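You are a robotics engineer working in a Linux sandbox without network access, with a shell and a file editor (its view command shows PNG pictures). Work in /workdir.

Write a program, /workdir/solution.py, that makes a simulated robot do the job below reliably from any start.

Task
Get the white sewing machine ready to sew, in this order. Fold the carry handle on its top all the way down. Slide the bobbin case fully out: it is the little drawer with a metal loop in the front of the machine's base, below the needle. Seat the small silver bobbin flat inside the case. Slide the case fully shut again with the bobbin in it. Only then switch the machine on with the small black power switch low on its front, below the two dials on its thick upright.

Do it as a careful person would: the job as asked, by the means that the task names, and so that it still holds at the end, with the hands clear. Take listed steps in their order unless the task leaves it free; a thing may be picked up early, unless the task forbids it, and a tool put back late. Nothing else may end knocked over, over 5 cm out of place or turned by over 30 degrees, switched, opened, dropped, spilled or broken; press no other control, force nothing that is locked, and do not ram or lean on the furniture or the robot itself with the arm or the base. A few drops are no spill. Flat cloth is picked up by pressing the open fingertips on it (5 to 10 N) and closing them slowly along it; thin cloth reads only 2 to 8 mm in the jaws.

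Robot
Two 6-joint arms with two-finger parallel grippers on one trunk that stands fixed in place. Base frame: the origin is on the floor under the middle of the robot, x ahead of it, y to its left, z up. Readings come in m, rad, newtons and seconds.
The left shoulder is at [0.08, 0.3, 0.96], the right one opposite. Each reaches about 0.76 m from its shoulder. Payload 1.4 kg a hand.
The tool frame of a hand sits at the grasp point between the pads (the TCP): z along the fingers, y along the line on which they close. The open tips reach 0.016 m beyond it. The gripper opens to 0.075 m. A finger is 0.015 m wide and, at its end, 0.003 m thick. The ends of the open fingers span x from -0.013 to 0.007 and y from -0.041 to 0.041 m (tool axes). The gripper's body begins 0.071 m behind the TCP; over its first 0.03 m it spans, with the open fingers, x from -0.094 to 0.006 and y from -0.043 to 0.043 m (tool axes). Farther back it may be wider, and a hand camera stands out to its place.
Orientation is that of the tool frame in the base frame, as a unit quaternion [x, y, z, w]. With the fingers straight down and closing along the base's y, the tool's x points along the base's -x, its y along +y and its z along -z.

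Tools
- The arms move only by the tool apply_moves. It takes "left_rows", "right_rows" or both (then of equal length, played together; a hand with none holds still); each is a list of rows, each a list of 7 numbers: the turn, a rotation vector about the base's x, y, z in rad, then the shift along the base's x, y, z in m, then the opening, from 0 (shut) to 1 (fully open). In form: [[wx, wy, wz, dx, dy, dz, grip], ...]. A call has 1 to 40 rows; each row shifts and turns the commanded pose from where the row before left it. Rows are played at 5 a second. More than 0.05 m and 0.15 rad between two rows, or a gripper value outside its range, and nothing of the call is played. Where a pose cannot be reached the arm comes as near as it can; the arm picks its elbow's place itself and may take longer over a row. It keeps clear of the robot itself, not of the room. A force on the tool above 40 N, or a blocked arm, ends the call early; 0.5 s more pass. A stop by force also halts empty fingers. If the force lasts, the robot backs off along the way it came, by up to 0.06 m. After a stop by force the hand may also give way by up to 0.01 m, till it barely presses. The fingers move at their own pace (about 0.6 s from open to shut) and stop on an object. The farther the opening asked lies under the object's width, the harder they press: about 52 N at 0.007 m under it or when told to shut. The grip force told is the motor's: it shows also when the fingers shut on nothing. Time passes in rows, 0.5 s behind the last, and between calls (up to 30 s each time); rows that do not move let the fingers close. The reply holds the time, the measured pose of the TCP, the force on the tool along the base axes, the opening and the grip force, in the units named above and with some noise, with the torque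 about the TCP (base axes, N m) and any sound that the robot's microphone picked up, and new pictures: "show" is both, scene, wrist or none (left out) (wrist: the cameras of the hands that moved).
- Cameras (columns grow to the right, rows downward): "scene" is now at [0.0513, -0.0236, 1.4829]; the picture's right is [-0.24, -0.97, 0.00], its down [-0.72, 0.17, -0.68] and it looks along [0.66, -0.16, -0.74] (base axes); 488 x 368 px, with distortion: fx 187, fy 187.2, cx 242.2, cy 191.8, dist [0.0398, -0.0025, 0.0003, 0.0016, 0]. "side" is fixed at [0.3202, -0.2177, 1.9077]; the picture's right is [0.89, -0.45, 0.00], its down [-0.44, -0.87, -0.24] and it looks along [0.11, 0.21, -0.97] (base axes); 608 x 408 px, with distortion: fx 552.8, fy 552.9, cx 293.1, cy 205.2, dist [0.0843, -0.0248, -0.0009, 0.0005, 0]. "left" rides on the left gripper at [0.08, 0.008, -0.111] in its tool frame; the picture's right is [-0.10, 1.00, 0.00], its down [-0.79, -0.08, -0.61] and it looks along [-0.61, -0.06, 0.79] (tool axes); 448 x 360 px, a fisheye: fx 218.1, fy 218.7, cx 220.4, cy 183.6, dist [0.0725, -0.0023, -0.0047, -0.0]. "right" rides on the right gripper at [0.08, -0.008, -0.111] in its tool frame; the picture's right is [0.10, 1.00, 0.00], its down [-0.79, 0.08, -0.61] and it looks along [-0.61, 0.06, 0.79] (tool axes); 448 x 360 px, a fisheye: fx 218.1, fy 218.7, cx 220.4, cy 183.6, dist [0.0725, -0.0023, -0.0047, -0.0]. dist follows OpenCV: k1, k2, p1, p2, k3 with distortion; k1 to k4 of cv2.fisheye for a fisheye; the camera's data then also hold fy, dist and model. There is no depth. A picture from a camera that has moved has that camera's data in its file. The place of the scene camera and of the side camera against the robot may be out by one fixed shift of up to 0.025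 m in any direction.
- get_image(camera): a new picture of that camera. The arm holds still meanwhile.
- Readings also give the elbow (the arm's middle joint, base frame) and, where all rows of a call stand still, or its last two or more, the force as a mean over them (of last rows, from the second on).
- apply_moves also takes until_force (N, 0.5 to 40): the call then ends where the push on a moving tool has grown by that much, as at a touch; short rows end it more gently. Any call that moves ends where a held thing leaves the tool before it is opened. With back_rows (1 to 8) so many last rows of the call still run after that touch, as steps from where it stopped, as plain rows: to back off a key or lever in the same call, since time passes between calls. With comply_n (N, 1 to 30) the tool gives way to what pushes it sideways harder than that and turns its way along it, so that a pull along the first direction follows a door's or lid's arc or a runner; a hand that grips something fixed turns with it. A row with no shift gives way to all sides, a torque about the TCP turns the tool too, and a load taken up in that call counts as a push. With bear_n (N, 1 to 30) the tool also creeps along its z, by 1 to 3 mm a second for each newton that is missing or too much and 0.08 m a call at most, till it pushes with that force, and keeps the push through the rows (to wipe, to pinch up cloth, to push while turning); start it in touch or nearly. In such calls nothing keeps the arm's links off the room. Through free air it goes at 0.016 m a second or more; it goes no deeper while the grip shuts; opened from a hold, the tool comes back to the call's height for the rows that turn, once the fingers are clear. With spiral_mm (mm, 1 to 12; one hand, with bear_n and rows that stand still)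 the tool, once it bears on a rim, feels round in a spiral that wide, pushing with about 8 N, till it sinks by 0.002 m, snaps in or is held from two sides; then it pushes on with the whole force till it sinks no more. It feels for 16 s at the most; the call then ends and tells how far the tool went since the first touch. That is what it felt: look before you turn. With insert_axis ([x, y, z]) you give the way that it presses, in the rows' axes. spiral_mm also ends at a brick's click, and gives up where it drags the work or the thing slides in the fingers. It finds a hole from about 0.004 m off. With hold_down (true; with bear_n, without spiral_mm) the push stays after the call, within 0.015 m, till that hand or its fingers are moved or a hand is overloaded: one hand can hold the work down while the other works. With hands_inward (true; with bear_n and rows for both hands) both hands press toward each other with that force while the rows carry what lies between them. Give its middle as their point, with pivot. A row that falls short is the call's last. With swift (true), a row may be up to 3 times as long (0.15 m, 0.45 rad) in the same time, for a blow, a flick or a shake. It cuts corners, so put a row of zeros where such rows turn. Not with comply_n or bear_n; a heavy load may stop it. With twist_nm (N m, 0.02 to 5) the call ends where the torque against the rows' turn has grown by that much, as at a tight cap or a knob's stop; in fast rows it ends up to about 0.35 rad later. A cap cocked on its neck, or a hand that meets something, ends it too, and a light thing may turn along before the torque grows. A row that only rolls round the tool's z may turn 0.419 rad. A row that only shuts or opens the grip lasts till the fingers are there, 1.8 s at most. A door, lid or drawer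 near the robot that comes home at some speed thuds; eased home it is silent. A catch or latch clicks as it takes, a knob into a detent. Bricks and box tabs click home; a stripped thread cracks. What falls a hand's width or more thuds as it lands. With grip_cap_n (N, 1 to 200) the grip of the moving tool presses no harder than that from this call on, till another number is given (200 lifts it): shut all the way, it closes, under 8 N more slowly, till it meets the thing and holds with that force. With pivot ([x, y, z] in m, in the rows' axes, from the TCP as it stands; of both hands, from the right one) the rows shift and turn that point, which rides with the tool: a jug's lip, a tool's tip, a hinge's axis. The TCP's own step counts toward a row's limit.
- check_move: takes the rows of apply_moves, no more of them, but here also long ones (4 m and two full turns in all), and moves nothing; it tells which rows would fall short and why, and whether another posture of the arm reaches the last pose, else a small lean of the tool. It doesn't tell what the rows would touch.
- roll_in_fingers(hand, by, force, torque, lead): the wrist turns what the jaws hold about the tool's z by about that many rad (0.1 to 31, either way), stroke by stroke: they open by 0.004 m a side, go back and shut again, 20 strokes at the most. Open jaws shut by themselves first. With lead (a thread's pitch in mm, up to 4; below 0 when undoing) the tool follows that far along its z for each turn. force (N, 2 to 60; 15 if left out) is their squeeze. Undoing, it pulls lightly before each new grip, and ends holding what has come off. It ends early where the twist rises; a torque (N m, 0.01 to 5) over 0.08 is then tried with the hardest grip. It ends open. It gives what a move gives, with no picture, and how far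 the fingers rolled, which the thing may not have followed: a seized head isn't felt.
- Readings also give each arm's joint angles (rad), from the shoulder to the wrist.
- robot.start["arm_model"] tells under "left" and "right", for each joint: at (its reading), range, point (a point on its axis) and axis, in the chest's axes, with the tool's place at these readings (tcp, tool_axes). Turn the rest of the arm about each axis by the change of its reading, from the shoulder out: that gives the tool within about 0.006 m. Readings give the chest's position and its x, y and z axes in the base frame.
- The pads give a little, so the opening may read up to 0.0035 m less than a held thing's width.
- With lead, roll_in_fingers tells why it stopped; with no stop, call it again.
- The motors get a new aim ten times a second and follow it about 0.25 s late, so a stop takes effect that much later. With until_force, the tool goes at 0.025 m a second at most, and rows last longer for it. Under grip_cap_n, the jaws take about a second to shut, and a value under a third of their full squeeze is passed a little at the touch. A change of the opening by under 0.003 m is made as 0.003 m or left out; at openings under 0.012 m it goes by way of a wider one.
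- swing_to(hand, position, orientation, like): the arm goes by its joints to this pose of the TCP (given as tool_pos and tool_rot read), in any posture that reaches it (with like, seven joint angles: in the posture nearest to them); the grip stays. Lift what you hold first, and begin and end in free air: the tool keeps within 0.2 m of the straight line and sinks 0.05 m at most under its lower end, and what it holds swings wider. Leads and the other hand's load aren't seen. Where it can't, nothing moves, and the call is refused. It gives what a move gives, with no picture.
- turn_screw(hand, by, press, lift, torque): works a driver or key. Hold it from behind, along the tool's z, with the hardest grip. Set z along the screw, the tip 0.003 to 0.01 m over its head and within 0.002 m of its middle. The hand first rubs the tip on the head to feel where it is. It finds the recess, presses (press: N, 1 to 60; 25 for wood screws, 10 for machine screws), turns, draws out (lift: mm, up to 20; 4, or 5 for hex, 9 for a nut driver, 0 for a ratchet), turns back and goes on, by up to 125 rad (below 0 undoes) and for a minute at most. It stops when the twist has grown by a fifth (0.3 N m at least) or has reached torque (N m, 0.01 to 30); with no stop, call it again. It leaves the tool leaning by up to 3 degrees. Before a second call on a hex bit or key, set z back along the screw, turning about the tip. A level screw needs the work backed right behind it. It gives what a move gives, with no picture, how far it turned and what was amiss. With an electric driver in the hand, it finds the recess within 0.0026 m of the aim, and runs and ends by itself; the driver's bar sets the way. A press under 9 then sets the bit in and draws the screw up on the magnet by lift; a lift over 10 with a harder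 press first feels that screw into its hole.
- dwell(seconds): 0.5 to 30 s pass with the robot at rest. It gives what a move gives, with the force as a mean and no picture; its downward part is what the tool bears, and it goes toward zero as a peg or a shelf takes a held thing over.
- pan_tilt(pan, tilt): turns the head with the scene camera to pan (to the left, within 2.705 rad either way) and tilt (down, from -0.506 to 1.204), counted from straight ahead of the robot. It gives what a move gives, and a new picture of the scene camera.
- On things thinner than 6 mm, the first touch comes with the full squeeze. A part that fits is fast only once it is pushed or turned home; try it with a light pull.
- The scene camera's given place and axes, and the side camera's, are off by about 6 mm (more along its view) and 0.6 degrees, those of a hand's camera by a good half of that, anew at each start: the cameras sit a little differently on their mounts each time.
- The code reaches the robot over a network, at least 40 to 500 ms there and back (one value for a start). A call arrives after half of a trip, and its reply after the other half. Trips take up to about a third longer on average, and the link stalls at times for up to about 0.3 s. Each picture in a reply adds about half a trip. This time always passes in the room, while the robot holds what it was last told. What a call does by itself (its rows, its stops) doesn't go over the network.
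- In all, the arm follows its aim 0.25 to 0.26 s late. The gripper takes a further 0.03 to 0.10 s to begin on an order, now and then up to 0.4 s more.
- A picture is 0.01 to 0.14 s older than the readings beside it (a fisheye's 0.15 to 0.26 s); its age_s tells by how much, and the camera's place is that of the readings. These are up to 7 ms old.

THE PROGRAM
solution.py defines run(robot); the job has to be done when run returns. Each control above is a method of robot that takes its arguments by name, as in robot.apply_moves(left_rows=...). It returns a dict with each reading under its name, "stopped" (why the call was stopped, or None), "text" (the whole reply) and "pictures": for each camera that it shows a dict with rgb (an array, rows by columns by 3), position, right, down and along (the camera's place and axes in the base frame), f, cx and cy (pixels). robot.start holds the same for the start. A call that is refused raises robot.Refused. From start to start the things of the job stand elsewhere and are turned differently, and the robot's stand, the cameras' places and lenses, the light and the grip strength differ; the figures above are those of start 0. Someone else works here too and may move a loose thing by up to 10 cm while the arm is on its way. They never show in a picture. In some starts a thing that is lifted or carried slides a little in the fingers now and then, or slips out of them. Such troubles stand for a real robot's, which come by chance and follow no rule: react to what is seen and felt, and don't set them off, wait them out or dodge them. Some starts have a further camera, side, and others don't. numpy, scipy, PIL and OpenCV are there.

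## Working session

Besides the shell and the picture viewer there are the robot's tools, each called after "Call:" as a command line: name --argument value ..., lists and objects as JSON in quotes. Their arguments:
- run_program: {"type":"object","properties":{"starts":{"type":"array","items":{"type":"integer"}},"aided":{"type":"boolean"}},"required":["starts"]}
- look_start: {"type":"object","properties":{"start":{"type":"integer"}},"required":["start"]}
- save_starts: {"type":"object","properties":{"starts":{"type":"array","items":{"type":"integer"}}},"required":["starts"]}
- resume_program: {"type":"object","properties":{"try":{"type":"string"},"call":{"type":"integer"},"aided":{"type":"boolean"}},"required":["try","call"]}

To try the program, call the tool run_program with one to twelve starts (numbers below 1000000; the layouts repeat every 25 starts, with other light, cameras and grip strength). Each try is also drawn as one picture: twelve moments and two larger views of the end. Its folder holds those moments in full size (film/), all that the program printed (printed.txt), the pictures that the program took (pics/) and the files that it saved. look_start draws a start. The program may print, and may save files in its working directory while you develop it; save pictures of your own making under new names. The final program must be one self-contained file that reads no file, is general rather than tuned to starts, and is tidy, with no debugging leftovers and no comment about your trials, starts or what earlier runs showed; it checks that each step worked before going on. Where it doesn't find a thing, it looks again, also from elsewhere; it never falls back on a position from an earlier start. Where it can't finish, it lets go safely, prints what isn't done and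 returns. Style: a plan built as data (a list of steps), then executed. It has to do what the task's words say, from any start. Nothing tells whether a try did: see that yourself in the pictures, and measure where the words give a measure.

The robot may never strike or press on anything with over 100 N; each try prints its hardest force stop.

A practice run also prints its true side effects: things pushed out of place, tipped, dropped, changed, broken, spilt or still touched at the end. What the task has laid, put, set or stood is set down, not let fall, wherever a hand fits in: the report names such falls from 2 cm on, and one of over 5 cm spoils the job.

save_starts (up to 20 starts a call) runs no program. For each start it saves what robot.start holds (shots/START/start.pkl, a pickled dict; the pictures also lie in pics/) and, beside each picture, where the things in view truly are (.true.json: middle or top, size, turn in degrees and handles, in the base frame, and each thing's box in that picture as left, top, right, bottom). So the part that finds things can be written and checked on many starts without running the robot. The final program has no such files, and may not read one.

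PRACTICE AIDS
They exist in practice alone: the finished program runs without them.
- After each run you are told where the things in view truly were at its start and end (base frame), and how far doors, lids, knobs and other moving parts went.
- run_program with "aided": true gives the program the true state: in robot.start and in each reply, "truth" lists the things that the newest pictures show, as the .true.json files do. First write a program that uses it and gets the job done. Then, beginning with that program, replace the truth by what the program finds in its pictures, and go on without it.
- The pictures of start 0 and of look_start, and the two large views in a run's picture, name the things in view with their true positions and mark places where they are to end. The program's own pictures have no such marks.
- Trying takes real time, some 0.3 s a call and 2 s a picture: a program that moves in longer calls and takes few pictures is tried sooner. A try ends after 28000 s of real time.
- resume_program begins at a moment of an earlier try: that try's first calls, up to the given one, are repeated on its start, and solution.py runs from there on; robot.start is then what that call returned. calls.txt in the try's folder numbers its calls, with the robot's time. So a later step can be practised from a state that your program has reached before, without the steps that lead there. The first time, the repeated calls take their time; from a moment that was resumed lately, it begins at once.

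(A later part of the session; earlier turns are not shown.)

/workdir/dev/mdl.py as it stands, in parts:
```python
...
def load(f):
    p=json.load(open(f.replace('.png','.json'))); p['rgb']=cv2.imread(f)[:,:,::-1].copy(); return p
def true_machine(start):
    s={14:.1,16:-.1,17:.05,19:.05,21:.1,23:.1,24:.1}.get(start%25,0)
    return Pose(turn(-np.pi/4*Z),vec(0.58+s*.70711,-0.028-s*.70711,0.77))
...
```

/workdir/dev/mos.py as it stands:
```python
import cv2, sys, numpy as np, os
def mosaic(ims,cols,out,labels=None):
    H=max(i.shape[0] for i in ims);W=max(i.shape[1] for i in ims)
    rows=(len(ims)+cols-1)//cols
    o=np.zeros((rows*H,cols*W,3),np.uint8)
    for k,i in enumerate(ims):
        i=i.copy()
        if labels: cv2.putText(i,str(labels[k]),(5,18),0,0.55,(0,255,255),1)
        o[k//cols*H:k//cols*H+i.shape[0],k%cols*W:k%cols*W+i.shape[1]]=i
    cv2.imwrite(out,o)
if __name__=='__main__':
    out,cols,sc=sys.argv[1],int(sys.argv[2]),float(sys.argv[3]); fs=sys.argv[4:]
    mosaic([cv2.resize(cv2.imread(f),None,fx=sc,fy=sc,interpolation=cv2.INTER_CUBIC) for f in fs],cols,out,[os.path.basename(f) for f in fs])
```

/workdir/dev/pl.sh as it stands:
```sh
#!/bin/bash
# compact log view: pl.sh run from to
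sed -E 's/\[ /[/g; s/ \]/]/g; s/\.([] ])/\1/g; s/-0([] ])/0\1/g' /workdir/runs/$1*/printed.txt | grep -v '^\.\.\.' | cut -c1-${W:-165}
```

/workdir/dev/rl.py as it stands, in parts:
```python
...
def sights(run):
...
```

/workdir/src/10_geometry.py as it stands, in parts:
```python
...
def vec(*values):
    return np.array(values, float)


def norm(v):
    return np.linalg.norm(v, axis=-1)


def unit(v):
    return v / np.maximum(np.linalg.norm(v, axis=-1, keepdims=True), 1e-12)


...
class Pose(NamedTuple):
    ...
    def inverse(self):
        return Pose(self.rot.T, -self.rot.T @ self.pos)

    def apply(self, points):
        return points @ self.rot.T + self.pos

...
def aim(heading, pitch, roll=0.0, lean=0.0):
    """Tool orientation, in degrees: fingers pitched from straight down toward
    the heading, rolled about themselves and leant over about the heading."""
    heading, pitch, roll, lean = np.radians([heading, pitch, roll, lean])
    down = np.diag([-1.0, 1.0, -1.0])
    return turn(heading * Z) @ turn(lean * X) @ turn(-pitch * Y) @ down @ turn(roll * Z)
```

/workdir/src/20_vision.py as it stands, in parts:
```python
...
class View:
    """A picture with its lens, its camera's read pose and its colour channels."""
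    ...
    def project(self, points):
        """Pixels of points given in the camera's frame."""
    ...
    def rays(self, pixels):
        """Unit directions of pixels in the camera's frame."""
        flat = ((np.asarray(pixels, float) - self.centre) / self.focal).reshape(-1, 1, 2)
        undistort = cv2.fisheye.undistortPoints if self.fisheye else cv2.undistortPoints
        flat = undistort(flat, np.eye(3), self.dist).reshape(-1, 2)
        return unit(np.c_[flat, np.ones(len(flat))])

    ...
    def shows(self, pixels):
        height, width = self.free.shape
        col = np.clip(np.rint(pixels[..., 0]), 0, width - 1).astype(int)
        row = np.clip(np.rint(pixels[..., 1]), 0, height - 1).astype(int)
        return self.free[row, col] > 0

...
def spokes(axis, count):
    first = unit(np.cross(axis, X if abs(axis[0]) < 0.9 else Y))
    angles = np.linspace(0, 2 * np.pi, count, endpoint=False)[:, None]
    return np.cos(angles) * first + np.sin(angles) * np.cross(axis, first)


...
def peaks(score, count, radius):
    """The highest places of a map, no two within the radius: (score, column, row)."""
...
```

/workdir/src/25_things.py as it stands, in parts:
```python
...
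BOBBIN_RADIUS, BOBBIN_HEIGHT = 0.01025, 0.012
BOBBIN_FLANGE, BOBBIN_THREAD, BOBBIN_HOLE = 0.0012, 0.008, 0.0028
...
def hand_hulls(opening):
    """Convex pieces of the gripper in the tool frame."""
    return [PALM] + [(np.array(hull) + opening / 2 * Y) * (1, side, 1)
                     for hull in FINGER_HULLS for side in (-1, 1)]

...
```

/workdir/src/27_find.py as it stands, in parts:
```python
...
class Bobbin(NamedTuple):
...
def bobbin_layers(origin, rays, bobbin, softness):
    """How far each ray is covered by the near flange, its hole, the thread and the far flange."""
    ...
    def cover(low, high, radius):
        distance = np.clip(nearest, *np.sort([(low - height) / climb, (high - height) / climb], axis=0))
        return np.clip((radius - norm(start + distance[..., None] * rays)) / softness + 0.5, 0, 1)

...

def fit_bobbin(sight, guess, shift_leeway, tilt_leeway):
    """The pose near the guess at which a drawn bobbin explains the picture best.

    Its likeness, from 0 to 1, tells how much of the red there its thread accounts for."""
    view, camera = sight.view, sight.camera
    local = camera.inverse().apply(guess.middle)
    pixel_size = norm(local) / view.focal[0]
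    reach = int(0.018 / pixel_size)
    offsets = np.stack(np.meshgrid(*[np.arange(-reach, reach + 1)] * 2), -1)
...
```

View /workdir/dev/a.png

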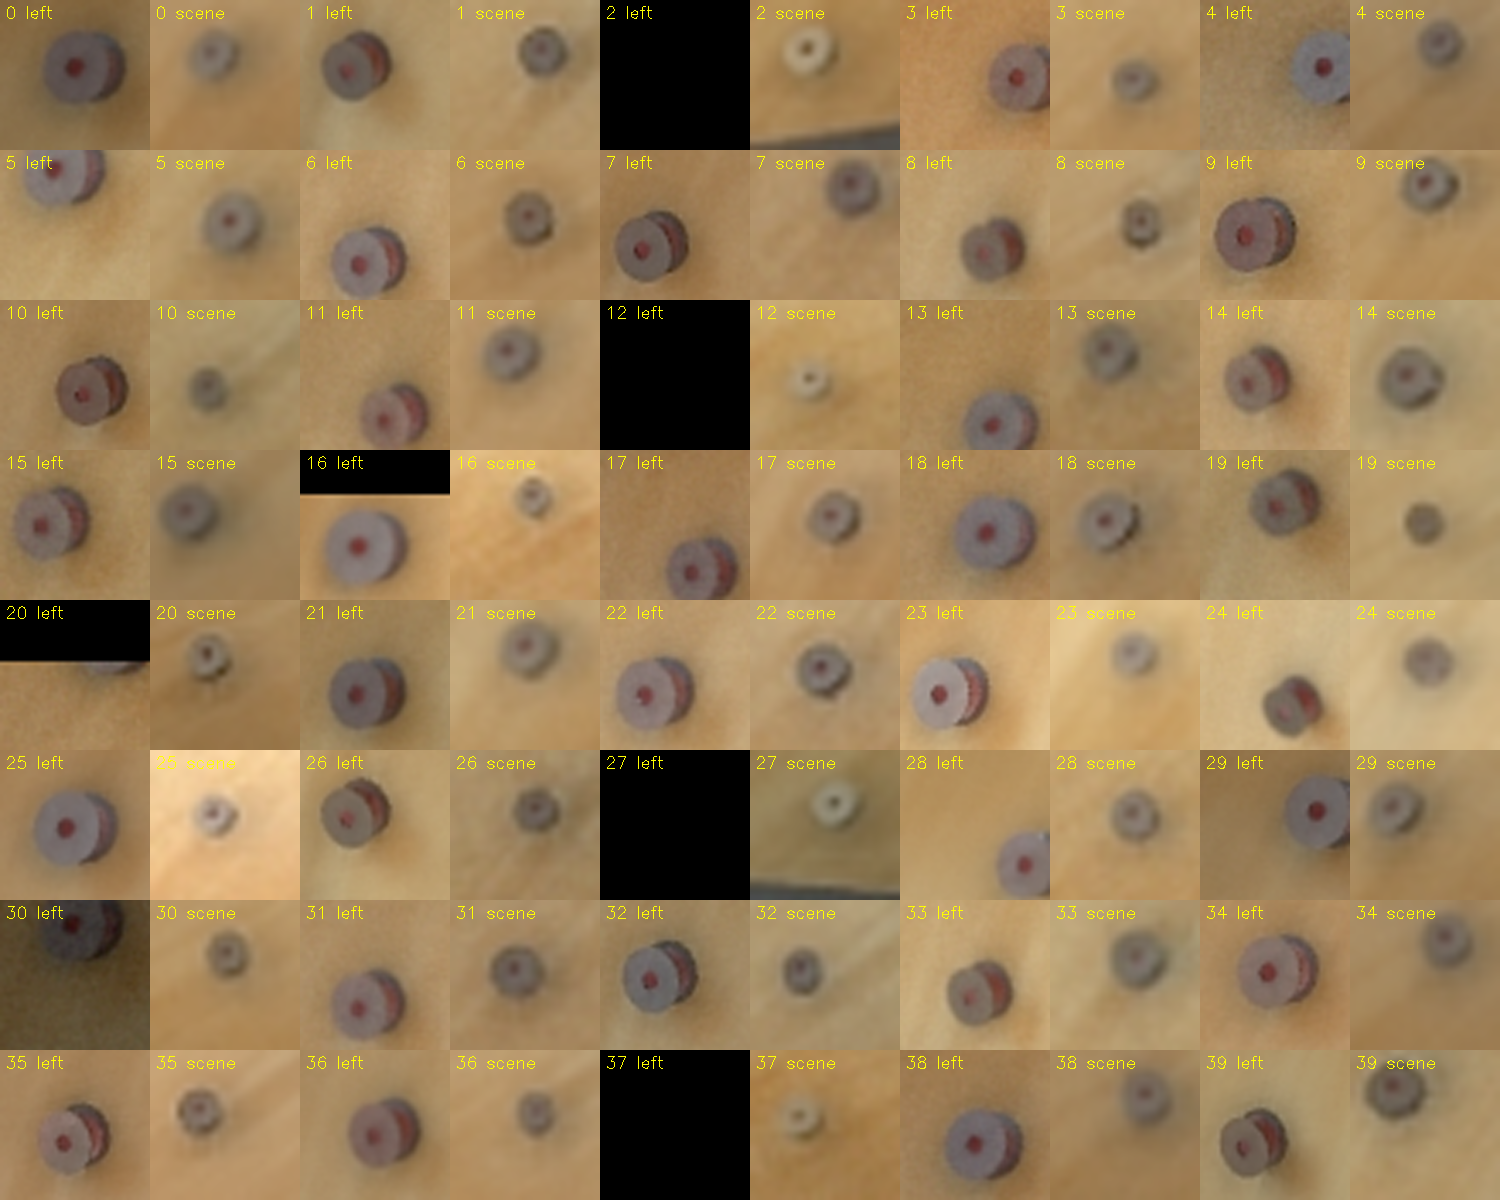

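```bash
cd /workdir && python3 - <<'EOF'
s=open('src/27_find.py').read()
i=s.index('def fit_bobbin')
s=s[:i]+'''class Patch:
    """The round piece of a picture about a point."""

    def __init__(self, sight, point, radius):
        view, camera = sight.view, sight.camera
        local = camera.inverse().apply(point)
        self.origin, self.pixel_size = camera.pos, norm(local) / view.focal[0]
        reach = int(min(radius / self.pixel_size, 60))
        self.offsets = np.stack(np.meshgrid(*[np.arange(-reach, reach + 1)] * 2), -1)
        pixels = np.rint(view.project(local)).astype(int) + self.offsets
        self.used = view.shows(pixels) & (norm(self.offsets) <= reach)
        self.rays = (view.rays(pixels) @ camera.rot.T).reshape(*self.used.shape, 3)
        self.shades = np.zeros(self.rays.shape)
        self.shades[self.used] = view.shades[tuple(pixels[self.used].T[::-1])]

    def layers(self, bobbin):
        return cv2.GaussianBlur(bobbin_layers(self.origin, self.rays, bobbin, self.pixel_size), (0, 0), 1.1)


def centre_on_red(sight, guess, radius):
    """The guess, moved across the line of sight onto the reddest thing of its shape nearby."""
    patch = Patch(sight, guess.middle, radius + BOBBIN_RADIUS)
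    if not patch.used.any():
        return guess
    red = np.where(patch.used, patch.shades[..., 0] - np.median(patch.shades[patch.used, 0]), 0)
    drawn = patch.layers(guess) @ (0, 1, 1, 0)
    score = cv2.filter2D(red, -1, drawn - cv2.GaussianBlur(drawn, (0, 0), 0.005 / patch.pixel_size),
                         borderType=cv2.BORDER_CONSTANT)
    _, col, row = peaks(score * (norm(patch.offsets) * patch.pixel_size <= radius), 1, 1)[0]
    return guess._replace(middle=patch.origin + norm(guess.middle - patch.origin) * patch.rays[row, col])


def fit_bobbin(sight, guess, shift_leeway, tilt_leeway):
    """The pose near the guess at which a drawn bobbin explains the picture best.

    Its likeness, from 0 to 1, tells how much of the red there it accounts for."""
    start = centre_on_red(sight, guess, 2 * shift_leeway.max())
    patch = Patch(sight, start.middle, 0.018)
    if patch.used.mean() < 0.3:
        return guess._replace(likeness=0.0)
    shades = patch.shades[patch.used]
    backdrop = np.c_[np.ones(len(shades)), patch.offsets[patch.used] / patch.offsets.max()]
    tilts = spokes(guess.axis, 4)[:2] * tilt_leeway

    def posed(change):
        return Bobbin(start.middle + change[:3] * shift_leeway, unit(guess.axis + change[3:] @ tilts))

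    def explain(change):
        basis = np.c_[patch.layers(posed(change))[patch.used], backdrop]
        colours = np.linalg.solve(basis.T @ basis + 1e-3 * np.eye(7), basis.T @ shades)
        return shades - basis @ colours, colours

    def misfit(change, scale):
        return np.r_[(explain(change)[0] / scale).ravel(), (posed(change).middle - guess.middle) / shift_leeway,
                     change[3:]]

    change = np.zeros(5)
    for _ in range(2):
        scale = 5 * (explain(change)[0].std(0) + 0.01)
        change = least_squares(misfit, change, args=(scale,), max_nfev=12).x
    left, colours = explain(change)
    likeness = 1 - left[:, 0].var() / shades[:, 0].var() if colours[1:3, 0].max() > 0.2 else 0.0
    return posed(change)._replace(likeness=likeness)
'''
open('src/27_find.py','w').write(s)
EOF
cat > dev/bs.py <<'EOF'
# bobbin samples
from rl import *
import collections,json,time
Sg=collections.namedtuple('Sg','view camera')
def samples():
    out=[]
    for run,a,b in(('012_start2',85,148),('012_start16',89,143)):
      for I in sights(run):
        if a<=I['k']<=b and (I['start'],I['k']) not in((2,85),(2,105),(2,107)):
            inhand=0.019<I['w']<0.0203 and I['tilt']>0 or (I['bobbin'][2]>0.045)
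            I['axis']=Z if not inhand else I['tool'].rot@(aim(0,15 if I['start']==2 else 15).T@Z)
            I['kind']='hand' if inhand else 'tray' if I['bobbin'][2]>.03 else 'table'
            out.append(I)
    return out
def start_samples(cam='left'):
    out=[]
    for st in range(40):
        S=pickle.load(open(f'/workdir/shots/{st}/start.pkl','rb')); T=None
        for c in('scene','left'):
            j=json.load(open(glob.glob(f'/workdir/shots/{st}/pics/*{c}.true.json')[0])); j=j if isinstance(j,list) else j.get('things',j)
            for t in j:
                if t['name']=='bobbin': T=t
        p=S['pictures'][cam]; v=View(p); M=true_machine(st)
        if cam=='left':
            tool=Pose(Rotation.from_quat(S['left_tool_rot']).as_matrix(),vec(*S['left_tool_pos'])); mount=tool.inverse()@v.pose
            for h in hand_hulls(0.075): v.cover(mount.inverse().apply(h))
        out.append(dict(view=v,camera=M.inverse()@v.pose,pic=p,start=st,cam=cam,k=0,bobbin=M.inverse().apply(vec(*T['centre'])),axis=Z,kind='start',tilt=0))
    return out
EOF
cat > dev/t21.py <<'EOF'
exec(open('/workdir/dev/bs.py').read())
import mdl
rng=np.random.default_rng(0)
S=samples()+start_samples()
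for I in S:
    g=Bobbin(I['bobbin']+rng.normal(size=3)*vec(.004,.004,.002)*(I['kind']!='start'),I['axis']); t=time.time()
    f=fit_bobbin(Sg(I['view'],I['camera']),g,vec(.01,.01,.01)*(1+(I['kind']=='start')),0.2); e=f.middle-I['bobbin']; ray=unit(I['bobbin']-I['camera'].pos)
    print(I['start'],I['k'],I['kind'],'err',(e*1000).round(1),'ray %.1f'%(e@ray*1000),'tilt %.0f/%d'%(np.degrees(np.arccos(abs(f.axis[2]))),I['tilt']),'like %.2f'%f.likeness,'%.2fs'%(time.time()-t))
EOF
python3 dev/t21.py
```

```text
2 96 table err [-1.5 -5.9 -2.4] ray 1.1 tilt 0/0 like 0.92 0.07s
2 98 table err [-1.8 -4.3 -4.2] ray 2.2 tilt 1/0 like 0.94 0.08s
2 101 table err [-2.1 -5.1 -3.6] ray 1.0 tilt 2/0 like 0.89 0.13s
2 109 hand err [ 3.7 -5.1 -7.4] ray 7.3 tilt 3/1 like 0.95 0.19s
2 112 hand err [ 6.7 -1.  -4.9] ray 8.3 tilt 17/13 like 0.89 0.15s
2 114 hand err [ 4.  -0.1 -3.4] ray 5.2 tilt 17/14 like 0.94 0.18s
2 119 hand err [ 3.2  0.2 -2.3] ray 4.0 tilt 16/14 like 0.94 0.17s
2 122 hand err [ 2.9 -0.2 -2.7] ray 3.9 tilt 16/14 like 0.94 0.16s
2 128 hand err [ 4.9 -0.  -4.2] ray 6.3 tilt 10/10 like 0.95 0.15s
2 130 tray err [ 4.5  0.7 -3.4] ray 5.7 tilt 4/0 like 0.95 0.16s
2 135 tray err [-0.2  0.3 -1.1] ray 0.6 tilt 2/0 like 0.92 0.14s
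2 138 tray err [ 7.2  2.4 -7. ] ray 10.3 tilt 2/0 like 0.92 0.10s
2 142 tray err [ 6.7  2.  -5.9] ray 9.1 tilt 3/0 like 0.93 0.11s
2 144 tray err [10.   5.8 -8.4] ray 14.3 tilt 2/0 like 0.93 0.13s
2 148 tray err [ 8.1  5.3 -6. ] ray 11.3 tilt 5/0 like 0.95 0.14s
16 89 table err [-1.  -2.8  2.4] ray -3.5 tilt 1/0 like 0.97 0.07s
16 96 table err [-1.9 -2.1  3.1] ray -4.0 tilt 2/0 like 0.95 0.07s
16 99 table err [-0.9  0.   0.4] ray -0.8 tilt 2/0 like 0.97 0.11s
16 101 table err [-1.6  1.2  0.6] ray -1.1 tilt 3/0 like 0.95 0.13s
16 106 table err [-2.5  1.4  1.5] ray -2.3 tilt 5/0 like 0.94 0.18s
16 108 table err [-2.   1.4  0.3] ray -1.2 tilt 4/0 like 0.97 0.16s
16 110 hand err [0.2 2.  0.2] ray 0.5 tilt 1/0 like 0.97 0.16s
16 114 hand err [ 6.4 -0.9 -3.5] ray 7.2 tilt 17/13 like 0.91 0.15s
16 116 hand err [ 3.  -0.2 -2.5] ray 3.9 tilt 17/14 like 0.96 0.16s
16 118 hand err [ 7.9 -0.1 -5.2] ray 9.4 tilt 20/14 like 0.96 0.20s
16 121 hand err [ 4.2 -0.5 -2.7] ray 4.9 tilt 17/14 like 0.96 0.15s
16 124 hand err [ 0.5 -0.4 -1.3] ray 1.1 tilt 15/14 like 0.96 0.17s
16 126 tray err [10.6  0.6 -6.8] ray 12.6 tilt 5/0 like 0.98 0.16s
16 131 tray err [ 1.1 -0.2 -1.5] ray 1.8 tilt 2/0 like 0.91 0.11s
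16 134 tray err [10.2  2.6 -8.2] ray 13.3 tilt 3/0 like 0.96 0.11s
16 138 tray err [ 9.1  2.3 -7. ] ray 11.7 tilt 3/0 like 0.96 0.08s
16 140 tray err [ 9.1  4.4 -6.2] ray 11.9 tilt 4/0 like 0.96 0.12s
16 143 tray err [10.8  5.9 -7.6] ray 14.5 tilt 4/0 like 0.96 0.12s
0 0 start err [-3.9  2.4  2.7] ray -4.3 tilt 3/0 like 0.97 0.07s
1 0 start err [-2.1 -5.7  4.8] ray -2.7 tilt 3/0 like 0.98 0.06s
2 0 start err [0. 0. 0.] ray 0.0 tilt 0/0 like 0.00 0.00s
3 0 start err [ -4.6  10.6 -10.6] ray 3.2 tilt 5/0 like 0.94 0.07s
4 0 start err [-8.9 11.2 -7.3] ray 0.2 tilt 3/0 like 0.92 0.07s
5 0 start err [-12.9 -10.2   2.8] ray -1.4 tilt 1/0 like 0.94 0.07s
6 0 start err [10.3  3.2  2.7] ray 0.5 tilt 5/0 like 0.97 0.07s
7 0 start err [ 8.4 -4.3  3.9] ray 2.0 tilt 4/0 like 0.96 0.05s
8 0 start err [ 11.8   3.5 -11.8] ray 13.3 tilt 5/0 like 0.97 0.06s
9 0 start err [ 3.7 -2.9  4.6] ray -1.8 tilt 1/0 like 0.98 0.07s
10 0 start err [ 4.8  3.5 -7.2] ray 6.5 tilt 2/0 like 0.97 0.06s
11 0 start err [12.5  7.3 -7.1] ray 7.5 tilt 1/0 like 0.97 0.07s
12 0 start err [37.1  6.9 -2.6] ray -1.5 tilt 10/0 like 0.00 0.08s
13 0 start err [ 12.4  10.2 -11.7] ray 9.2 tilt 7/0 like 0.94 0.09s
14 0 start err [ 6.9 -7.6 -0.9] ray 7.5 tilt 3/0 like 0.95 0.06s
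15 0 start err [-1.7 -2.7  9.4] ray -7.3 tilt 0/0 like 0.95 0.06s
16 0 start err [6.  2.6 4.7] ray -4.6 tilt 2/0 like 0.97 0.07s
17 0 start err [ 12.8   8.5 -11.2] ray 8.9 tilt 5/0 like 0.95 0.06s
18 0 start err [-1.9  7.   2.7] ray -5.5 tilt 5/0 like 0.93 0.07s
19 0 start err [-7.9 -1.4 -3.3] ray -0.8 tilt 3/0 like 0.94 0.07s
20 0 start err [-9.  20.3 -9.4] ray -1.7 tilt 7/0 like 0.00 0.09s
21 0 start err [5.6 1.  1.1] ray 0.4 tilt 3/0 like 0.97 0.06s
22 0 start err [ 5.9 -1.9  5.6] ray -2.1 tilt 2/0 like 0.97 0.06s
23 0 start err [ 6.9 -3.6  3.7] ray 0.8 tilt 2/0 like 0.95 0.06s
24 0 start err [ 19.8   3.5 -13.2] ray 19.7 tilt 1/0 like 0.96 0.05s
25 0 start err [-1.   2.4  5.3] ray -5.9 tilt 1/0 like 0.96 0.07s
26 0 start err [-1.  -8.2  2.5] ray 0.5 tilt 5/0 like 0.97 0.04s
27 0 start err [0. 0. 0.] ray 0.0 tilt 0/0 like 0.00 0.00s
28 0 start err [  4.6  17.5 -12.9] ray 4.8 tilt 6/0 like 0.97 0.07s
29 0 start err [-9.9 10.2 -3.5] ray -3.0 tilt 4/0 like 0.94 0.09s
30 0 start err [-14.8  -2.8   5.3] ray -7.1 tilt 2/0 like 0.91 0.06s
31 0 start err [9.6 1.6 1. ] ray 2.2 tilt 5/0 like 0.96 0.07s
32 0 start err [ 0.4 -3.3  3.8] ray -1.7 tilt 2/0 like 0.95 0.05s
33 0 start err [ 9.4 -0.2 -6. ] ray 9.3 tilt 4/0 like 0.96 0.05s
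34 0 start err [-1.9  0.1  0.9] ray -1.3 tilt 1/0 like 0.97 0.07s
35 0 start err [3.4 0.9 1.1] ray 0.2 tilt 1/0 like 0.92 0.07s
36 0 start err [ 1.4  3.6 -1.7] ray 0.3 tilt 2/0 like 0.98 0.07s
37 0 start err [0. 0. 0.] ray 0.0 tilt 0/0 like 0.00 0.01s
38 0 start err [ 5.2  3.6 -4.7] ray 3.8 tilt 8/0 like 0.95 0.07s
39 0 start err [ 8.7 -5.4  3.7] ray 4.0 tilt 3/0 like 0.97 0.05s
```

```bash
cd /workdir && cat > dev/t22.py <<'EOF'
exec(open('/workdir/dev/bs.py').read())
import mdl
S=[I for I in samples()+start_samples() if not(I['kind']=='start' and I['start'] in(2,12,20,27,37))]
G=fit_bobbin.__globals__
def ev(**k):
    old={n:G[n] for n in k}; G.update(k); R=collections.defaultdict(list); L=[]; TT=collections.defaultdict(list)
    for I in S:
        f=fit_bobbin(Sg(I['view'],I['camera']),Bobbin(I['bobbin'],I['axis']),vec(.01,.01,.01)*(1+(I['kind']=='start')),0.2); e=f.middle-I['bobbin']; ray=unit(I['bobbin']-I['camera'].pos)
        R[I['kind']].append(e@ray*1000); L.append(f.likeness); TT[I['kind']].append(np.degrees(np.arccos(abs(f.axis[2])))-I['tilt'])
    G.update(old); print(k,' '.join('%s %.1f±%.1f t%.1f'%(n,np.mean(v),np.std(v),np.mean(TT[n])) for n,v in R.items()),'like %.3f'%np.mean(L),flush=True)
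ev()
for t in(.0070,.0075,.0085): ev(BOBBIN_THREAD=t)
for t in(.0008,.0016): ev(BOBBIN_FLANGE=t)
for t in(.0024,.0032): ev(BOBBIN_HOLE=t)
ev(BOBBIN_RADIUS=.0105)
EOF
python3 dev/t22.py
```

```text
{} table -0.6±2.5 t2.2 hand 4.8±2.7 t2.4 tray 9.6±4.0 t3.3 start 1.6±5.8 t3.1 like 0.950
{'BOBBIN_THREAD': 0.007} table -1.1±3.5 t2.1 hand 3.8±4.8 t2.5 tray 1.6±2.3 t2.6 start 1.4±5.7 t3.5 like 0.955
{'BOBBIN_THREAD': 0.0075} table -1.1±3.0 t2.1 hand 3.9±3.6 t2.3 tray 5.6±3.2 t2.9 start 1.2±5.5 t3.4 like 0.955
{'BOBBIN_THREAD': 0.0085} table -0.4±2.2 t2.2 hand 5.4±2.7 t2.5 tray 13.7±5.0 t3.5 start 2.1±6.0 t3.1 like 0.942
{'BOBBIN_FLANGE': 0.0008} table -1.1±2.2 t2.8 hand 5.0±2.8 t3.9 tray 10.5±4.5 t5.0 start 1.1±6.2 t3.5 like 0.951
{'BOBBIN_FLANGE': 0.0016} table -0.2±2.8 t1.6 hand 3.7±4.6 t1.1 tray 9.6±4.0 t2.7 start 2.0±5.5 t3.1 like 0.949
{'BOBBIN_HOLE': 0.0024} table -1.0±2.7 t2.3 hand 3.7±3.3 t2.4 tray 9.2±3.7 t3.3 start 0.6±6.5 t3.4 like 0.953
{'BOBBIN_HOLE': 0.0032} table -0.3±2.5 t2.0 hand 5.2±2.7 t2.4 tray 9.8±3.8 t3.1 start 2.3±5.3 t3.0 like 0.942
{'BOBBIN_RADIUS': 0.0105} table 2.6±2.8 t2.0 hand 5.0±4.3 t1.5 tray 10.5±3.7 t3.0 start 6.0±5.8 t3.1 like 0.952
```

```bash
cd /workdir && sed -i '/^ev()/,$d' dev/t22.py && cat >> dev/t22.py <<'EOF'
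for th in(.0072,.0076):
  for fl in(.0015,.0019):
    for ho in(.0023,.0026): ev(BOBBIN_THREAD=th,BOBBIN_FLANGE=fl,BOBBIN_HOLE=ho)
EOF
python3 dev/t22.py
```

```text
{'BOBBIN_THREAD': 0.0072, 'BOBBIN_FLANGE': 0.0015, 'BOBBIN_HOLE': 0.0023} table -1.3±3.4 t1.9 hand 3.7±4.8 t1.9 tray 2.2±2.5 t2.7 start 0.9±6.1 t3.5 like 0.956
{'BOBBIN_THREAD': 0.0072, 'BOBBIN_FLANGE': 0.0015, 'BOBBIN_HOLE': 0.0026} table -1.1±3.4 t1.8 hand 3.9±5.0 t1.9 tray 2.7±2.9 t2.7 start 1.4±5.8 t3.4 like 0.956
{'BOBBIN_THREAD': 0.0072, 'BOBBIN_FLANGE': 0.0019, 'BOBBIN_HOLE': 0.0023} table -1.1±3.7 t1.7 hand 3.9±6.0 t0.9 tray 2.6±3.1 t4.5 start 1.9±6.0 t3.5 like 0.952
{'BOBBIN_THREAD': 0.0072, 'BOBBIN_FLANGE': 0.0019, 'BOBBIN_HOLE': 0.0026} table -0.9±3.5 t1.8 hand 4.4±5.3 t1.0 tray 2.6±3.1 t4.5 start 2.5±5.7 t3.2 like 0.952
{'BOBBIN_THREAD': 0.0076, 'BOBBIN_FLANGE': 0.0015, 'BOBBIN_HOLE': 0.0023} table -1.3±3.0 t1.7 hand 2.9±4.2 t1.2 tray 5.8±2.8 t2.5 start 0.8±6.0 t3.5 like 0.955
{'BOBBIN_THREAD': 0.0076, 'BOBBIN_FLANGE': 0.0015, 'BOBBIN_HOLE': 0.0026} table -1.0±3.0 t1.8 hand 2.8±4.3 t1.2 tray 6.1±3.2 t2.8 start 1.4±5.6 t3.3 like 0.955
{'BOBBIN_THREAD': 0.0076, 'BOBBIN_FLANGE': 0.0019, 'BOBBIN_HOLE': 0.0023} table -0.9±3.4 t1.6 hand 4.0±5.2 t1.1 tray 5.5±3.1 t4.1 start 1.6±6.1 t3.4 like 0.953
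{'BOBBIN_THREAD': 0.0076, 'BOBBIN_FLANGE': 0.0019, 'BOBBIN_HOLE': 0.0026} table -0.5±3.4 t1.6 hand 4.0±5.4 t1.0 tray 5.6±3.3 t4.1 start 2.4±6.0 t3.1 like 0.953
```

```bash
cd /workdir && sed -i 's/^BOBBIN_FLANGE, BOBBIN_THREAD, BOBBIN_HOLE = .*/BOBBIN_FLANGE, BOBBIN_THREAD, BOBBIN_HOLE = 0.0014, 0.0074, 0.0024/' src/25_things.py; W=130 dev/pl.sh 012_start2 | sed -n '/slide the bobbin case shut/,$p' | grep -v "look\|read"; W=130 dev/pl.sh 012_start16 | sed -n '/slide the bobbin case out/,/seat the/p' | grep -v "look\|read"
```

```text
== slide the bobbin case shut 134.2
139 open l at[-167.9 -141.1 98.8] F[-0.2 -0.3 1.1] w0.0201 | H85.0 C0.0519 P0.0 B[-136 -106 39]0 M[0.58, -0.028]-45.0
141 travel l at[-167.9 -140.8 98.9] miss[-0.4 -0.1 -3.3][-0.2 0.7 0.2] F[0.3 0.1 0] w0.0201 | H85.0 C0.0519 P0.0 B[-136 -106 39]0 
147 guide l at[-137.2 -170.3 71.7] miss[0.3 -0.6 -1.5][-0.1 0 -0.1] F[0.8 0.2 -1.4] w0.0201 | H85.0 C0.0519 P0.0 B[-136 -106 39]0 
154 guide l at[-140.3 -161.9 40.6] miss[-2.8 0.9 -6.6][0 0.7 0] F[0.5 0.2 -1.4] w0.0201 | H85.0 C0.0516 P0.0 B[-136 -106 39]0 M[0.
155 open l at[-139.8 -159.1 41.5] F[0.8 -0.3 -2.1] w0.0082 | H85.0 C0.0513 P0.0 B[-136 -105 39]0 M[0.58, -0.028]-45.0
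156 press2.0 l at[-139.6 -157.2 41.7] miss[0.2 1.9 0.2][0.1 -0.1 0.1] F[-0.3 1.6 0.6] w0.0082 | H85.0 C0.0513 P0.0 B[-136 -105 39]
158 press3.0 l at[-139.4 -158.9 43.4] miss[0.4 0.7 2][-0.2 -0.2 -0.2] F[-0.1 2.8 0.2] w0.0078 | H85.0 C0.051 P0.0 B[-136 -105 39]0
160 press4.0 l at[-140.2 -157.9 43.3] miss[-0.4 1.4 1.8][-0.1 0 -0.3] F[-0.1 3.7 0.3] w0.0078 | H85.0 C0.0501 P0.0 B[-136 -105 39]
162 press5.0 l at[-139.7 -152.9 43.2] miss[0.1 5.4 1.7][0.6 0.4 0] F[0.6 4.1 -0.7] w0.0078 | H85.0 C0.0445 P0.0 B[-136 -99 39]0 M[
164 press5.0 l at[-139.9 -147 43.3] miss[-0.1 5.8 1.8][1.1 0.5 0] F[0.8 4.1 -1.5] w0.0078 | H85.0 C0.0385 P0.0 B[-136 -93 39]0 M[0
166 press5.0 l at[-140 -139.9 42.9] miss[-0.2 6.8 1.4][1.6 0.7 0.3] F[1.4 4.1 -2.7] w0.0078 | H85.0 C0.0316 P0.0 B[-136 -86 39]0 M
168 press5.0 l at[-140.1 -130.1 42.4] miss[-0.3 9.6 1][2.2 0.8 0.1] F[1.1 3.4 -2.4] w0.0078 | H85.0 C0.0218 P0.0 B[-136 -76 39]0 M
170 press5.0 l at[-139.9 -120.7 42.3] miss[-0.1 9.1 0.9][2.5 1.1 0.4] F[2 3.9 -4.3] w0.0078 | H85.0 C0.0123 P0.0 B[-136 -66 39]0 M
172 press5.0 l at[-139.6 -109.7 42.3] miss[0.2 10.3 0.8][3.1 0.8 0.4] F[1.6 3.5 -4.1] w0.0078 | H85.0 C0.002 P0.0 B[-136 -57 39]0 
      HEARD thud
174 press5.0 l at[-139.2 -107.5 41.4] miss[0.6 2.2 0][2.3 1 0.3] F[2.6 5.4 -6.1] w0.0078 | H85.0 C-0.0 P0.0 B[-136 -54 39]0 M[0.58
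176 press6.0 l at[-139.5 -107.4 41.9] miss[0.3 0.3 0.5][1.4 0.8 0] F[2.1 6.5 -4.6] w0.0078 | H85.0 C-0.0 P0.0 B[-136 -54 39]0 M[0.
179 open l at[-140.2 -108.6 40.9] F[1.2 0.6 -2.2] w0.0197 | H85.0 C-0.0 P0.0 B[-136 -54 39]0 M[0.58, -0.028]-45.0
== take the left hand away 178.9
184 travel l at[-255.6 -138.8 138.3] miss[4.4 1.2 -1.7][0.4 -0.1 0] F[-0.3 -0.3 -0.8] w0.0201 | H85.0 C0.0 P0.0 B[-136 -54 39]0 M[
== switch the machine on 182.1
185 open r at[31.5 -279.1 141.9] F[0.2 0.9 -1.7] w0.0 | H85.0 C0.0 P0.0 B[-136 -54 39]0 M[0.58, -0.028]-45.0
187 travel r at[124.9 -138.5 131] miss[-0.1 -3.5 1][0 0.4 -0.3] F[0.7 1.1 -0.5] w0.0 | H85.0 C0.0 P0.0 B[-136 -54 39]0 M[0.58, -0.
190 travel r at[134.2 -123.4 101.3] miss[-0.2 1.6 3.5][-0.1 0.2 0.1] F[-0.9 -1.9 1.1] w0.0 | H85.0 C0.0 P0.0 B[-136 -54 39]0 M[0.5
195 guide r at[133.8 -104.7 96.2] miss[-0.5 0.3 -1.5][-0.1 0.4 -0.1] F[0.7 1.3 -0.3] w0.0 | H85.0 C0.0 P0.0 B[-136 -54 39]0 M[0.58
199 guide r at[134.4 -84.3 98.9] miss[0 0.7 1.1][0.2 -0.4 0.4] F[1.3 2.3 -1] w0.0 | H85.0 C0.0 P0.0 B[-136 -54 39]0 M[0.58, -0.028
200 press2.0 r at[142 -88.8 98.4] miss[7.7 -3.8 0.6][-0.1 -0.6 -1.7] F[0.8 0.3 -0.1] w0.0 | H85.0 C0.0 P0.0 B[-136 -54 39]0 M[0.58
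202 press2.0 r at[140.4 -84.9 99.5] miss[0.7 0.1 1.7][0.1 -0.1 -0.4] F[1.5 -0.6 0.2] w0.0 | H85.0 C-0.0 P0.0 B[-136 -54 39]0 M[0.5
204 press3.0 r at[140.1 -85.2 99] miss[0.6 -0.2 1.2][-0.1 0 -0.1] F[2.9 0 0.2] w0.0 | H85.0 C0.0 P0.0 B[-136 -54 39]0 M[0.58, -0.0
206 press4.0 r at[140.2 -84.5 98.8] miss[0.6 0.5 1.1][-0.1 0 0] F[3.3 -1.1 0.5] w0.0 | H85.0 C0.0 P0.0001 B[-136 -54 39]0 M[0.58, 
208 press5.0 r at[140 -84.3 99] miss[0.3 0.7 1.2][-0.2 -0.2 0] F[4.3 -1.2 0.5] w0.0 | H85.0 C-0.0 P0.0001 B[-136 -54 39]0 M[0.58, 
210 press6.0 r at[140.5 -84.3 100] miss[0.7 0.7 2.2][-0.1 -0.3 -0.1] F[5.3 -1.1 0.4] w0.0 | H85.0 C-0.0 P0.0001 B[-136 -54 39]0 M[
212 press7.0 r at[140.3 -83.5 99.8] miss[0.4 1.5 2][0 -0.4 0.3] F[6.1 -1.7 0.6] w0.0 | H85.0 C0.0 P0.0002 B[-136 -54 39]0 M[0.58, 
214 press8.0 r at[140.6 -82.8 101.1] miss[0.6 2.2 3.4][0.1 -0.5 0.1] F[6.5 -2.7 0.8] w0.0 | H85.0 C0.0 P0.0003 B[-136 -54 39]0 M[0
216 press9.0 r at[141.6 -82.8 100.7] miss[1.4 2.2 3][-0.1 -0.6 0] F[6.8 -3.7 1.2] w0.0 | H85.0 C-0.0 P0.0015 B[-136 -54 39]0 M[0.5
218 press10.0r at[147.8 -82.4 103.7] miss[6.4 2.6 5.9][0.3 -1.2 -0.5] F[6.2 -5.3 1.4] w0.0 | H85.0 C-0.0 P0.0078 B[-136 -54 39]0 M
220 press10.0r at[150.7 -82.7 104.5] miss[2.8 2.3 6.7][0.4 -1.2 -0.3] F[7.5 -3.7 0.9] w0.0 | H85.0 C-0.0 P0.01 B[-136 -54 39]0 M[0
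222 press10.0r at[150.8 -82.6 104.3] miss[0.4 2.4 6.5][0.3 -0.9 0.3] F[8.7 -2.3 0.6] w0.0 | H85.0 C0.0 P0.01 B[-136 -54 39]0 M[0.5
224 press11.0r at[151.5 -82.1 104.2] miss[0.9 2.8 6.4][0.6 -1.1 0.4] F[10 -2 0.2] w0.0 | H85.0 C0.0 P0.01 B[-136 -54 39]0 M[0.58, 
229 travel r at[125.7 -136.5 121.5] miss[0.7 -1.5 -8.5][-0.7 0.4 0.1] F[-3.1 -3.3 3.5] w0.0 | H85.0 C0.0 P0.01 B[-136 -54 39]0 M[0
== take the hands away 225.4
232 travel l at[-257.3 -138.8 138.1] miss[2.7 1.2 -1.9][0.5 0 0.1] F[-0.2 -0.3 -0.2] w0.0201 | H85.0 C0.0 P0.01 B[-136 -54 39]0 M[
234 travel r at[33.3 -276.5 139.3] miss[3.3 3.5 -0.7][-0.2 -0.4 0.3] F[-0.3 0 -0.2] w0.0 | H85.0 C0.0 P0.01 B[-136 -54 39]0 M[0.58
real 471 | H85.0 C0.0 P0.01 B[-136  -54   39]0 M[0.58, -0.029]-45.0



== slide the bobbin case out 41.0
36 open l at[-258.6 99.9 123.3] F[-0.1 0 -0.1] w0.0198 | H85.0 C0.0 P0.0 B[-291 -40 6]0 M[0.509, 0.042]-45.0
       check_move left hand would fall short row 2 (row 2: the arm would meet the robot's body; short by 0.011 m and 0.035 rad; an
       check_move left hand would fall short row 2, 3 (row 2: the arm would meet the robot's body; short by 0.034 m and 0.122 rad;
40 travel l at[-264.3 -140.2 179.6] miss[-4.3 -0.2 -0.4][-0.3 0.8 -0.1] F[0.5 0.1 0.3] w0.0198 | H85.0 C0.0 P0.0 B[-291 -40 6]0 M[
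43 travel l at[-166 -142.5 105] miss[1.5 -1.7 2.8][-0.7 -0.4 0.1] F[0.6 0.8 -1.1] w0.0198 | H85.0 C0.0 P0.0 B[-291 -40 6]0 M[0.509
49 guide l at[-136 -117.1 72.8] miss[1.5 0.7 -0.3][0.3 -0.1 0.1] F[0.1 0 -0.4] w0.0198 | H85.0 C0.0 P0.0 B[-291 -40 6]0 M[0.509, 0
53 guide l at[-137.6 -111.8 52.3] miss[-0.1 -1 5.1][0 0.3 0] F[3.8 2 -7.5] w0.0198 | H85.0 C-0.0 P0.0 B[-291 -40 6]0 M[0.509, 0.04
54 open l at[-138.1 -111.5 54.4] F[3.6 2.4 -7] w0.0053 | H85.0 C-0.0 P0.0 B[-291 -40 6]0 M[0.509, 0.042]-45.0
55 press2.0 l at[-138.1 -113.7 55] miss[0.1 -2.2 0.6][-0.5 -0.3 0.8] F[0.3 -1.1 -0.6] w0.0053 | H85.0 C0.0 P0.0 B[-291 -40 6]0 M[0
57 press3.0 l at[-138.1 -113.2 55.5] miss[0 -0.5 1.1][-0.4 -0.4 1.3] F[0.3 -2.4 -0.4] w0.005 | H85.0 C0.0 P0.0 B[-291 -40 6]0 M[0.
59 press4.0 l at[-138.2 -113.1 54.9] miss[-0.1 -0.4 0.5][-0.3 -0.4 1.4] F[0.1 -3.4 -0.1] w0.005 | H85.0 C0.0 P0.0 B[-291 -40 6]0 M
61 press5.0 l at[-138 -113.1 55.5] miss[0.1 -0.4 1.1][-0.5 -0.7 1.4] F[-0.2 -4.6 0.6] w0.005 | H85.0 C0.0001 P0.0 B[-291 -40 6]0 M
63 press6.0 l at[-138.2 -113.6 55.3] miss[0 -0.8 0.9][-0.5 -0.5 1.4] F[0.2 -5.3 0] w0.005 | H85.0 C0.0005 P0.0 B[-291 -40 6]0 M[0.
65 press7.0 l at[-138.2 -115.3 55.6] miss[0 -2.1 1.2][-0.6 -0.6 1.3] F[0.5 -5.9 -0.9] w0.005 | H85.0 C0.0022 P0.0 B[-291 -40 6]0 M
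67 press8.0 l at[-138.1 -119.9 55.4] miss[0.1 -4.8 1][-1.1 -0.8 1.2] F[0.4 -6.2 -0.9] w0.005 | H85.0 C0.007 P-0.0 B[-291 -40 6]0 M
69 press8.0 l at[-138.4 -125.9 55.7] miss[-0.2 -6.2 1.3][-1.3 -0.9 1.2] F[0.6 -5.8 -1.2] w0.005 | H85.0 C0.0136 P0.0 B[-291 -40 6]
71 press8.0 l at[-138.4 -133.2 55.8] miss[-0.3 -7 1.4][-1.8 -1.2 1] F[-0.2 -5.9 0.5] w0.0053 | H85.0 C0.0213 P0.0 B[-291 -40 6]0 M
73 press8.0 l at[-138.4 -143.1 55.6] miss[-0.3 -9.3 1.2][-2.5 -1.2 0.9] F[-0.4 -5.4 1.1] w0.0053 | H85.0 C0.0306 P-0.0 B[-291 -40 
75 press8.0 l at[-137.9 -153.1 56] miss[0.2 -10 1.6][-2.8 -1.2 0.6] F[-0.4 -5.2 1.2] w0.0053 | H85.0 C0.041 P0.0 B[-291 -40 6]0 M[
77 press8.0 l at[-138.4 -164.5 56.4] miss[-0.2 -11 2][-3.3 -1.2 0.5] F[-0.6 -5 2] w0.0053 | H85.0 C0.052 P-0.0 B[-291 -40 6]0 M[0.
79 press8.0 l at[-138.1 -165.1 56.1] miss[0 -0.8 1.7][-1.4 -1.1 1.3] F[-2.1 -7.9 4.6] w0.005 | H85.0 C0.052 P0.0 B[-291 -40 6]0 M[
82 open l at[-138.9 -161.6 56] F[-0.4 -0.3 0.9] w0.0201 | H85.0 C0.052 P0.0 B[-291 -40 6]0 M[0.509, 0.042]-45.0
== seat the bobbin in the case 95.2
```

```bash
cd /workdir && cat dev/col.py | head -50; cat dev/kin.py | head -50; python3 - <<'EOF'
import pickle
S=pickle.load(open('/workdir/shots/0/start.pkl','rb'))
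print(S['arm_model']['left']); print([k for k in S])
EOF
```

```text
from mdl import *
import kin
def grid(lo,hi,n=5): return np.array(list(itertools.product(*[np.linspace(a,b,n) for a,b in zip(lo,hi)])))
def cyl(a,b,r,n=5):
    a,b=np.array(a,float),np.array(b,float); s=spokes(unit(b-a),12)*r
    return np.concatenate([a+(b-a)*t+s for t in np.linspace(0,1,n)])
def hand_pts(w,side):
    P={}
    f=[]
    for z in np.linspace(0.0155,-0.05,28):
        x0=np.interp(-z,[-0.0155,-0.0088,-0.0006,0.0112,0.05],[-0.005,-0.011,-0.0182,-0.0256,-0.06]); t=np.interp(-z,[-0.012,0.009,0.027,0.05],[0.003,0.0065,0.0135,0.024])
        f+=[(x,s*(w/2+y),z) for x in np.linspace(x0,0.006,6) for y in(0,t) for s in(-1,1)]
    f=np.array(f); P['tip']=f[f[:,2]>0.003]; P['finger']=f[f[:,2]<=0.003]
    P['carriage']=grid((-0.094,-0.043-w/2,-0.075),(0.006,0.043+w/2,-0.05),7); P['plate']=np.r_[grid((-0.094,-0.043,-0.09),(0.006,0.043,-0.07)),grid((-0.1,-.015,-.115),(-.07,.015,-.085),3)]
    P['motor']=cyl((-0.044,0,-0.09),(-0.044,0,-0.2),0.031)
    c=vec(0.08,0.008*side,-0.111); al=vec(-.61,-.06*side,.79)
    P['camera']=np.r_[cyl(c,c-0.028*al,0.02,2),cyl(c-0.015*al,(-0.02,0,-0.13),0.006)]
    return P
OBS={'base':((-.2,-.085,0),(.2,.085,.07)),'upright':((.07,-.064,.066),(.2,.064,.28)),'arm':((-.185,-.05,.194),(.09,.05,.292)),'head':((-.185,-.05,.15),(-.09,.05,.215)),
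 'keys':((-.162,-.056,.173),(-.104,-.05,.197)),'ldial':((.122,-.086,.137),(.148,-.06,.163)),'sdial':((.117,-.086,.207),(.153,-.06,.243)),'tdial':((-.072,-.07,.238),(-.048,-.05,.262)),
 'needle':((-.16,-.025,.07),(-.11,.025,.15)),'spool':((.095,.02,.29),(.125,.05,.35)),'table':((-2,-.2,-.03),(.32,.6,0)),'wall':((.32,-2,-1),(.4,2,2)),'plug':((.27,-.1,.08),(.32,-.04,.14))}
def case_obs(o): return {'cplate':((-.158,-.0894-o,.03),(-.112,-.0864-o,.054)),'cwall1':((-.156,-.086-o,.03),(-.153,-.08,.04)),'cwall2':((-.117,-.086-o,.03),(-.114,-.08,.04))}
def bdist(P,b):
    d=np.maximum(np.array(b[0])-P,P-np.array(b[1])); return (np.linalg.norm(np.maximum(d,0),axis=1)+np.minimum(d.max(1),0)).min()
ARMS={h:kin.Arm(h) for h in('left','right')}
def check(hand,T,w,s,extra={},skip=(),q0=None):
    a=ARMS[hand]; R,t=kin.mach(s); M=Pose(R,t); B=M@T
    q,e,m=a.ik(B.pos,B.rot,q0)
    P={k:T.apply(v) for k,v in hand_pts(w,1 if hand=='left' else -1).items()}
    _,_,J,A,Ts=a.fk(q,True); J=M.inverse().apply(J); A=A@R
    c=J[4]-A[4]*dot(A[4],J[4]-J[5]); c=c+ (J[3]-J[4]-A[4]*dot(A[4],J[3]-J[4]))*0.25
    P['wrist']=np.r_[cyl(c+0.03*A[4],c+0.1*A[4],0.038),cyl(J[3]-.04*A[3],J[3]+.04*A[3],.035)]; P['forearm']=cyl(J[2],J[3],0.04,8)
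    D=sorted((bdist(p,b),k,o) for k,p in P.items() for o,b in {**OBS,**extra}.items() if (k,o) not in skip)
    reach=np.linalg.norm(J[3]-J[1])
    return q,e,m,D,reach
def report(name,hand,T,w,ss=(-.1,0,.1),n=4,**k):
    for s in ss:
        q,e,m,D,reach=check(hand,T,w,s,**k)
        print(f'{name:14s} s{s:5.2f} q',q.round(2),f'err {e*1000:.0f} marg {m:.2f} reach {reach:.3f} ',' '.join(f'{k}/{o}:{d*1000:.0f}' for d,k,o in D[:n]))
def radial(hand,p,s): 
    R,t=kin.mach(s); j=R.T@(vec(0.06,0.3 if hand=='left' else -0.3,0)-t); return np.degrees(np.arctan2(p[1]-j[1],p[0]-j[0]))
import numpy as np, pickle
from scipy.spatial.transform import Rotation as Rot
from scipy.optimize import least_squares
ST=pickle.load(open('/workdir/shots/0/start.pkl','rb'))
class Arm:
    def __init__(s,hand,start=ST):
        m=start['arm_model'][hand]; s.idx=[0,1,3,4,5,6]
        s.at=np.array(m['at'])[s.idx]; s.rng=np.array(m['range'])[s.idx]
        s.pt=np.array(m['point'])[s.idx]+[0,0,0.96]; ax=np.array(m['axis'])[s.idx]; s.ax=ax/np.linalg.norm(ax,axis=1)[:,None]
        s.tcp=np.array(m['tcp'])+[0,0,0.96]; s.R=Rot.from_matrix(np.array(m['tool_axes']).T).as_matrix()
    def fk(s,q,all=False):
        R=np.eye(3);t=np.zeros(3);P=[];A=[];Ts=[]
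        for i in range(6):
            P.append(R@s.pt[i]+t);A.append(R@s.ax[i])
            Ri=Rot.from_rotvec(s.ax[i]*(q[i]-s.at[i])).as_matrix()
            t=t+R@(s.pt[i]-Ri@s.pt[i]);R=R@Ri;Ts.append((R,t))
        if all: return R@s.tcp+t,R@s.R,np.array(P),np.array(A),Ts
        return R@s.tcp+t,R@s.R
    def ik(s,p,R,q0=None):
        q=(s.at if q0 is None else q0).copy()
        for it in range(80):
            pp,RR,P,A,_=s.fk(q,True)
            e=np.r_[p-pp,0.3*Rot.from_matrix(R@RR.T).as_rotvec()]
            if np.linalg.norm(e)<1e-5: break
            J=np.r_[np.cross(A,pp-P).T,0.3*A.T]
            d=J.T@np.linalg.solve(J@J.T+1e-4*np.eye(6),e)
            d*=min(1,0.4/np.abs(d).max())
            q=np.clip(q+d,s.rng[:,0],s.rng[:,1])
        return q,np.linalg.norm(e),np.minimum(q-s.rng[:,0],s.rng[:,1]-q).min()
def rz(a): return Rot.from_euler('z',a,degrees=True).as_matrix()
def tool(head,pitch,roll=0):
    "heading (deg from +x), pitch from straight down toward heading, roll about tool z"
    return rz(head)@Rot.from_euler('y',-pitch,degrees=True).as_matrix()@np.diag([-1.,1,-1])@rz(roll)
def mach(s): return rz(-45),np.array([0.58+s*.7071,-0.028-s*.7071,0.77])
if __name__=='__main__':
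    np.set_printoptions(precision=2,suppress=True)
    for name,hand,p,o in [('look','right',[-0.05,-0.25,0.2],(90,45)),('look','right',[-0.135,-0.2,0.12],(90,30)),('loop','right',[-0.135,-0.1,0.045],(90,40)),('loop out','right',[-0.135,-0.16,0.045],(90,40)),
        ('place','left',[-0.135,-0.11,0.05],(0,30)),('place','left',[-0.135,-0.11,0.05],(20,30)),('pick','left',[-0.445,-0.06,0.015],(0,30)),('pick','left',[-0.345,-0.06,0.015],(0,30)),('pick','right',[-0.445,-0.06,0.015],(90,30)),
        ('handle','right',[0,0.03,0.335],(80,55)),('handle','right',[0,0.03,0.335],(80,40)),('handle','left',[0,0.03,0.335],(10,55)),('handle','left',[0,-0.03,0.31],(10,55)),('sw','right',[0.155,-0.08,0.095],(60,75)),('sw','right',[0.155,-0.08,0.095],(60,75,90)),('sw','right',[0.155,-0.08,0.095],(60,75,-90))]:
        a=Arm(hand);print(name,hand,p,o)
        for s in (-.1,0,.1):
            R,t=mach(s);q,e,m=a.ik(R@np.array(p)+t,R@tool(*o));print('    ',s,q,'err %.3f margin %.2f'%(e,m))
{'at': [0.00541, 0.46565, 0.0, 1.62612, 1.0472, 1.57935, -0.00419], 'range': [[-2.58309, 3.01942], [-1.53589, 2.05949], [0.0, 0.0], [0.03491, 3.05433], [-1.53589, 1.53589], [0.03491, 3.10669], [-2.05949, 2.05949]], 'point': [[0.06, 0.3, -0.0409], [0.08, 0.2999, 0.0], [0.08, 0.2999, 0.0], [0.1985, 0.2992, 0.2359], [0.4409, 0.2979, 0.166], [0.4806, 0.2977, 0.0921], [0.4412, 0.2982, 0.0567]], 'axis': [[0.0, 0.0, -1.0], [0.0054, 1.0, 0.0], [0.0, 0.0, 0.0], [0.0054, 1.0, 0.0], [0.0054, 1.0, 0.0], [1.0, -0.0054, 0.0026], [-0.0027, -0.0085, 1.0]], 'slides': [False, False, False, False, False, False, False], 'tcp': [0.3975, 0.2998, -0.0744], 'tool_axes': [[-1.0, 0.0097, -0.0026], [0.0096, 0.9999, 0.0085], [0.0027, 0.0085, -1.0]]}
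['stopped', 'text', 'time_s', 'left_tool_pos', 'left_tool_rot', 'left_contact_force', 'left_moment', 'left_width', 'left_finger_force', 'left_joint angles', 'left_elbow', 'right_tool_pos', 'right_tool_rot', 'right_contact_force', 'right_moment', 'right_width', 'right_finger_force', 'right_joint angles', 'right_elbow', 'chest position', 'chest axes', 'head pan, tilt', 'pictures', 'arm_model']
```

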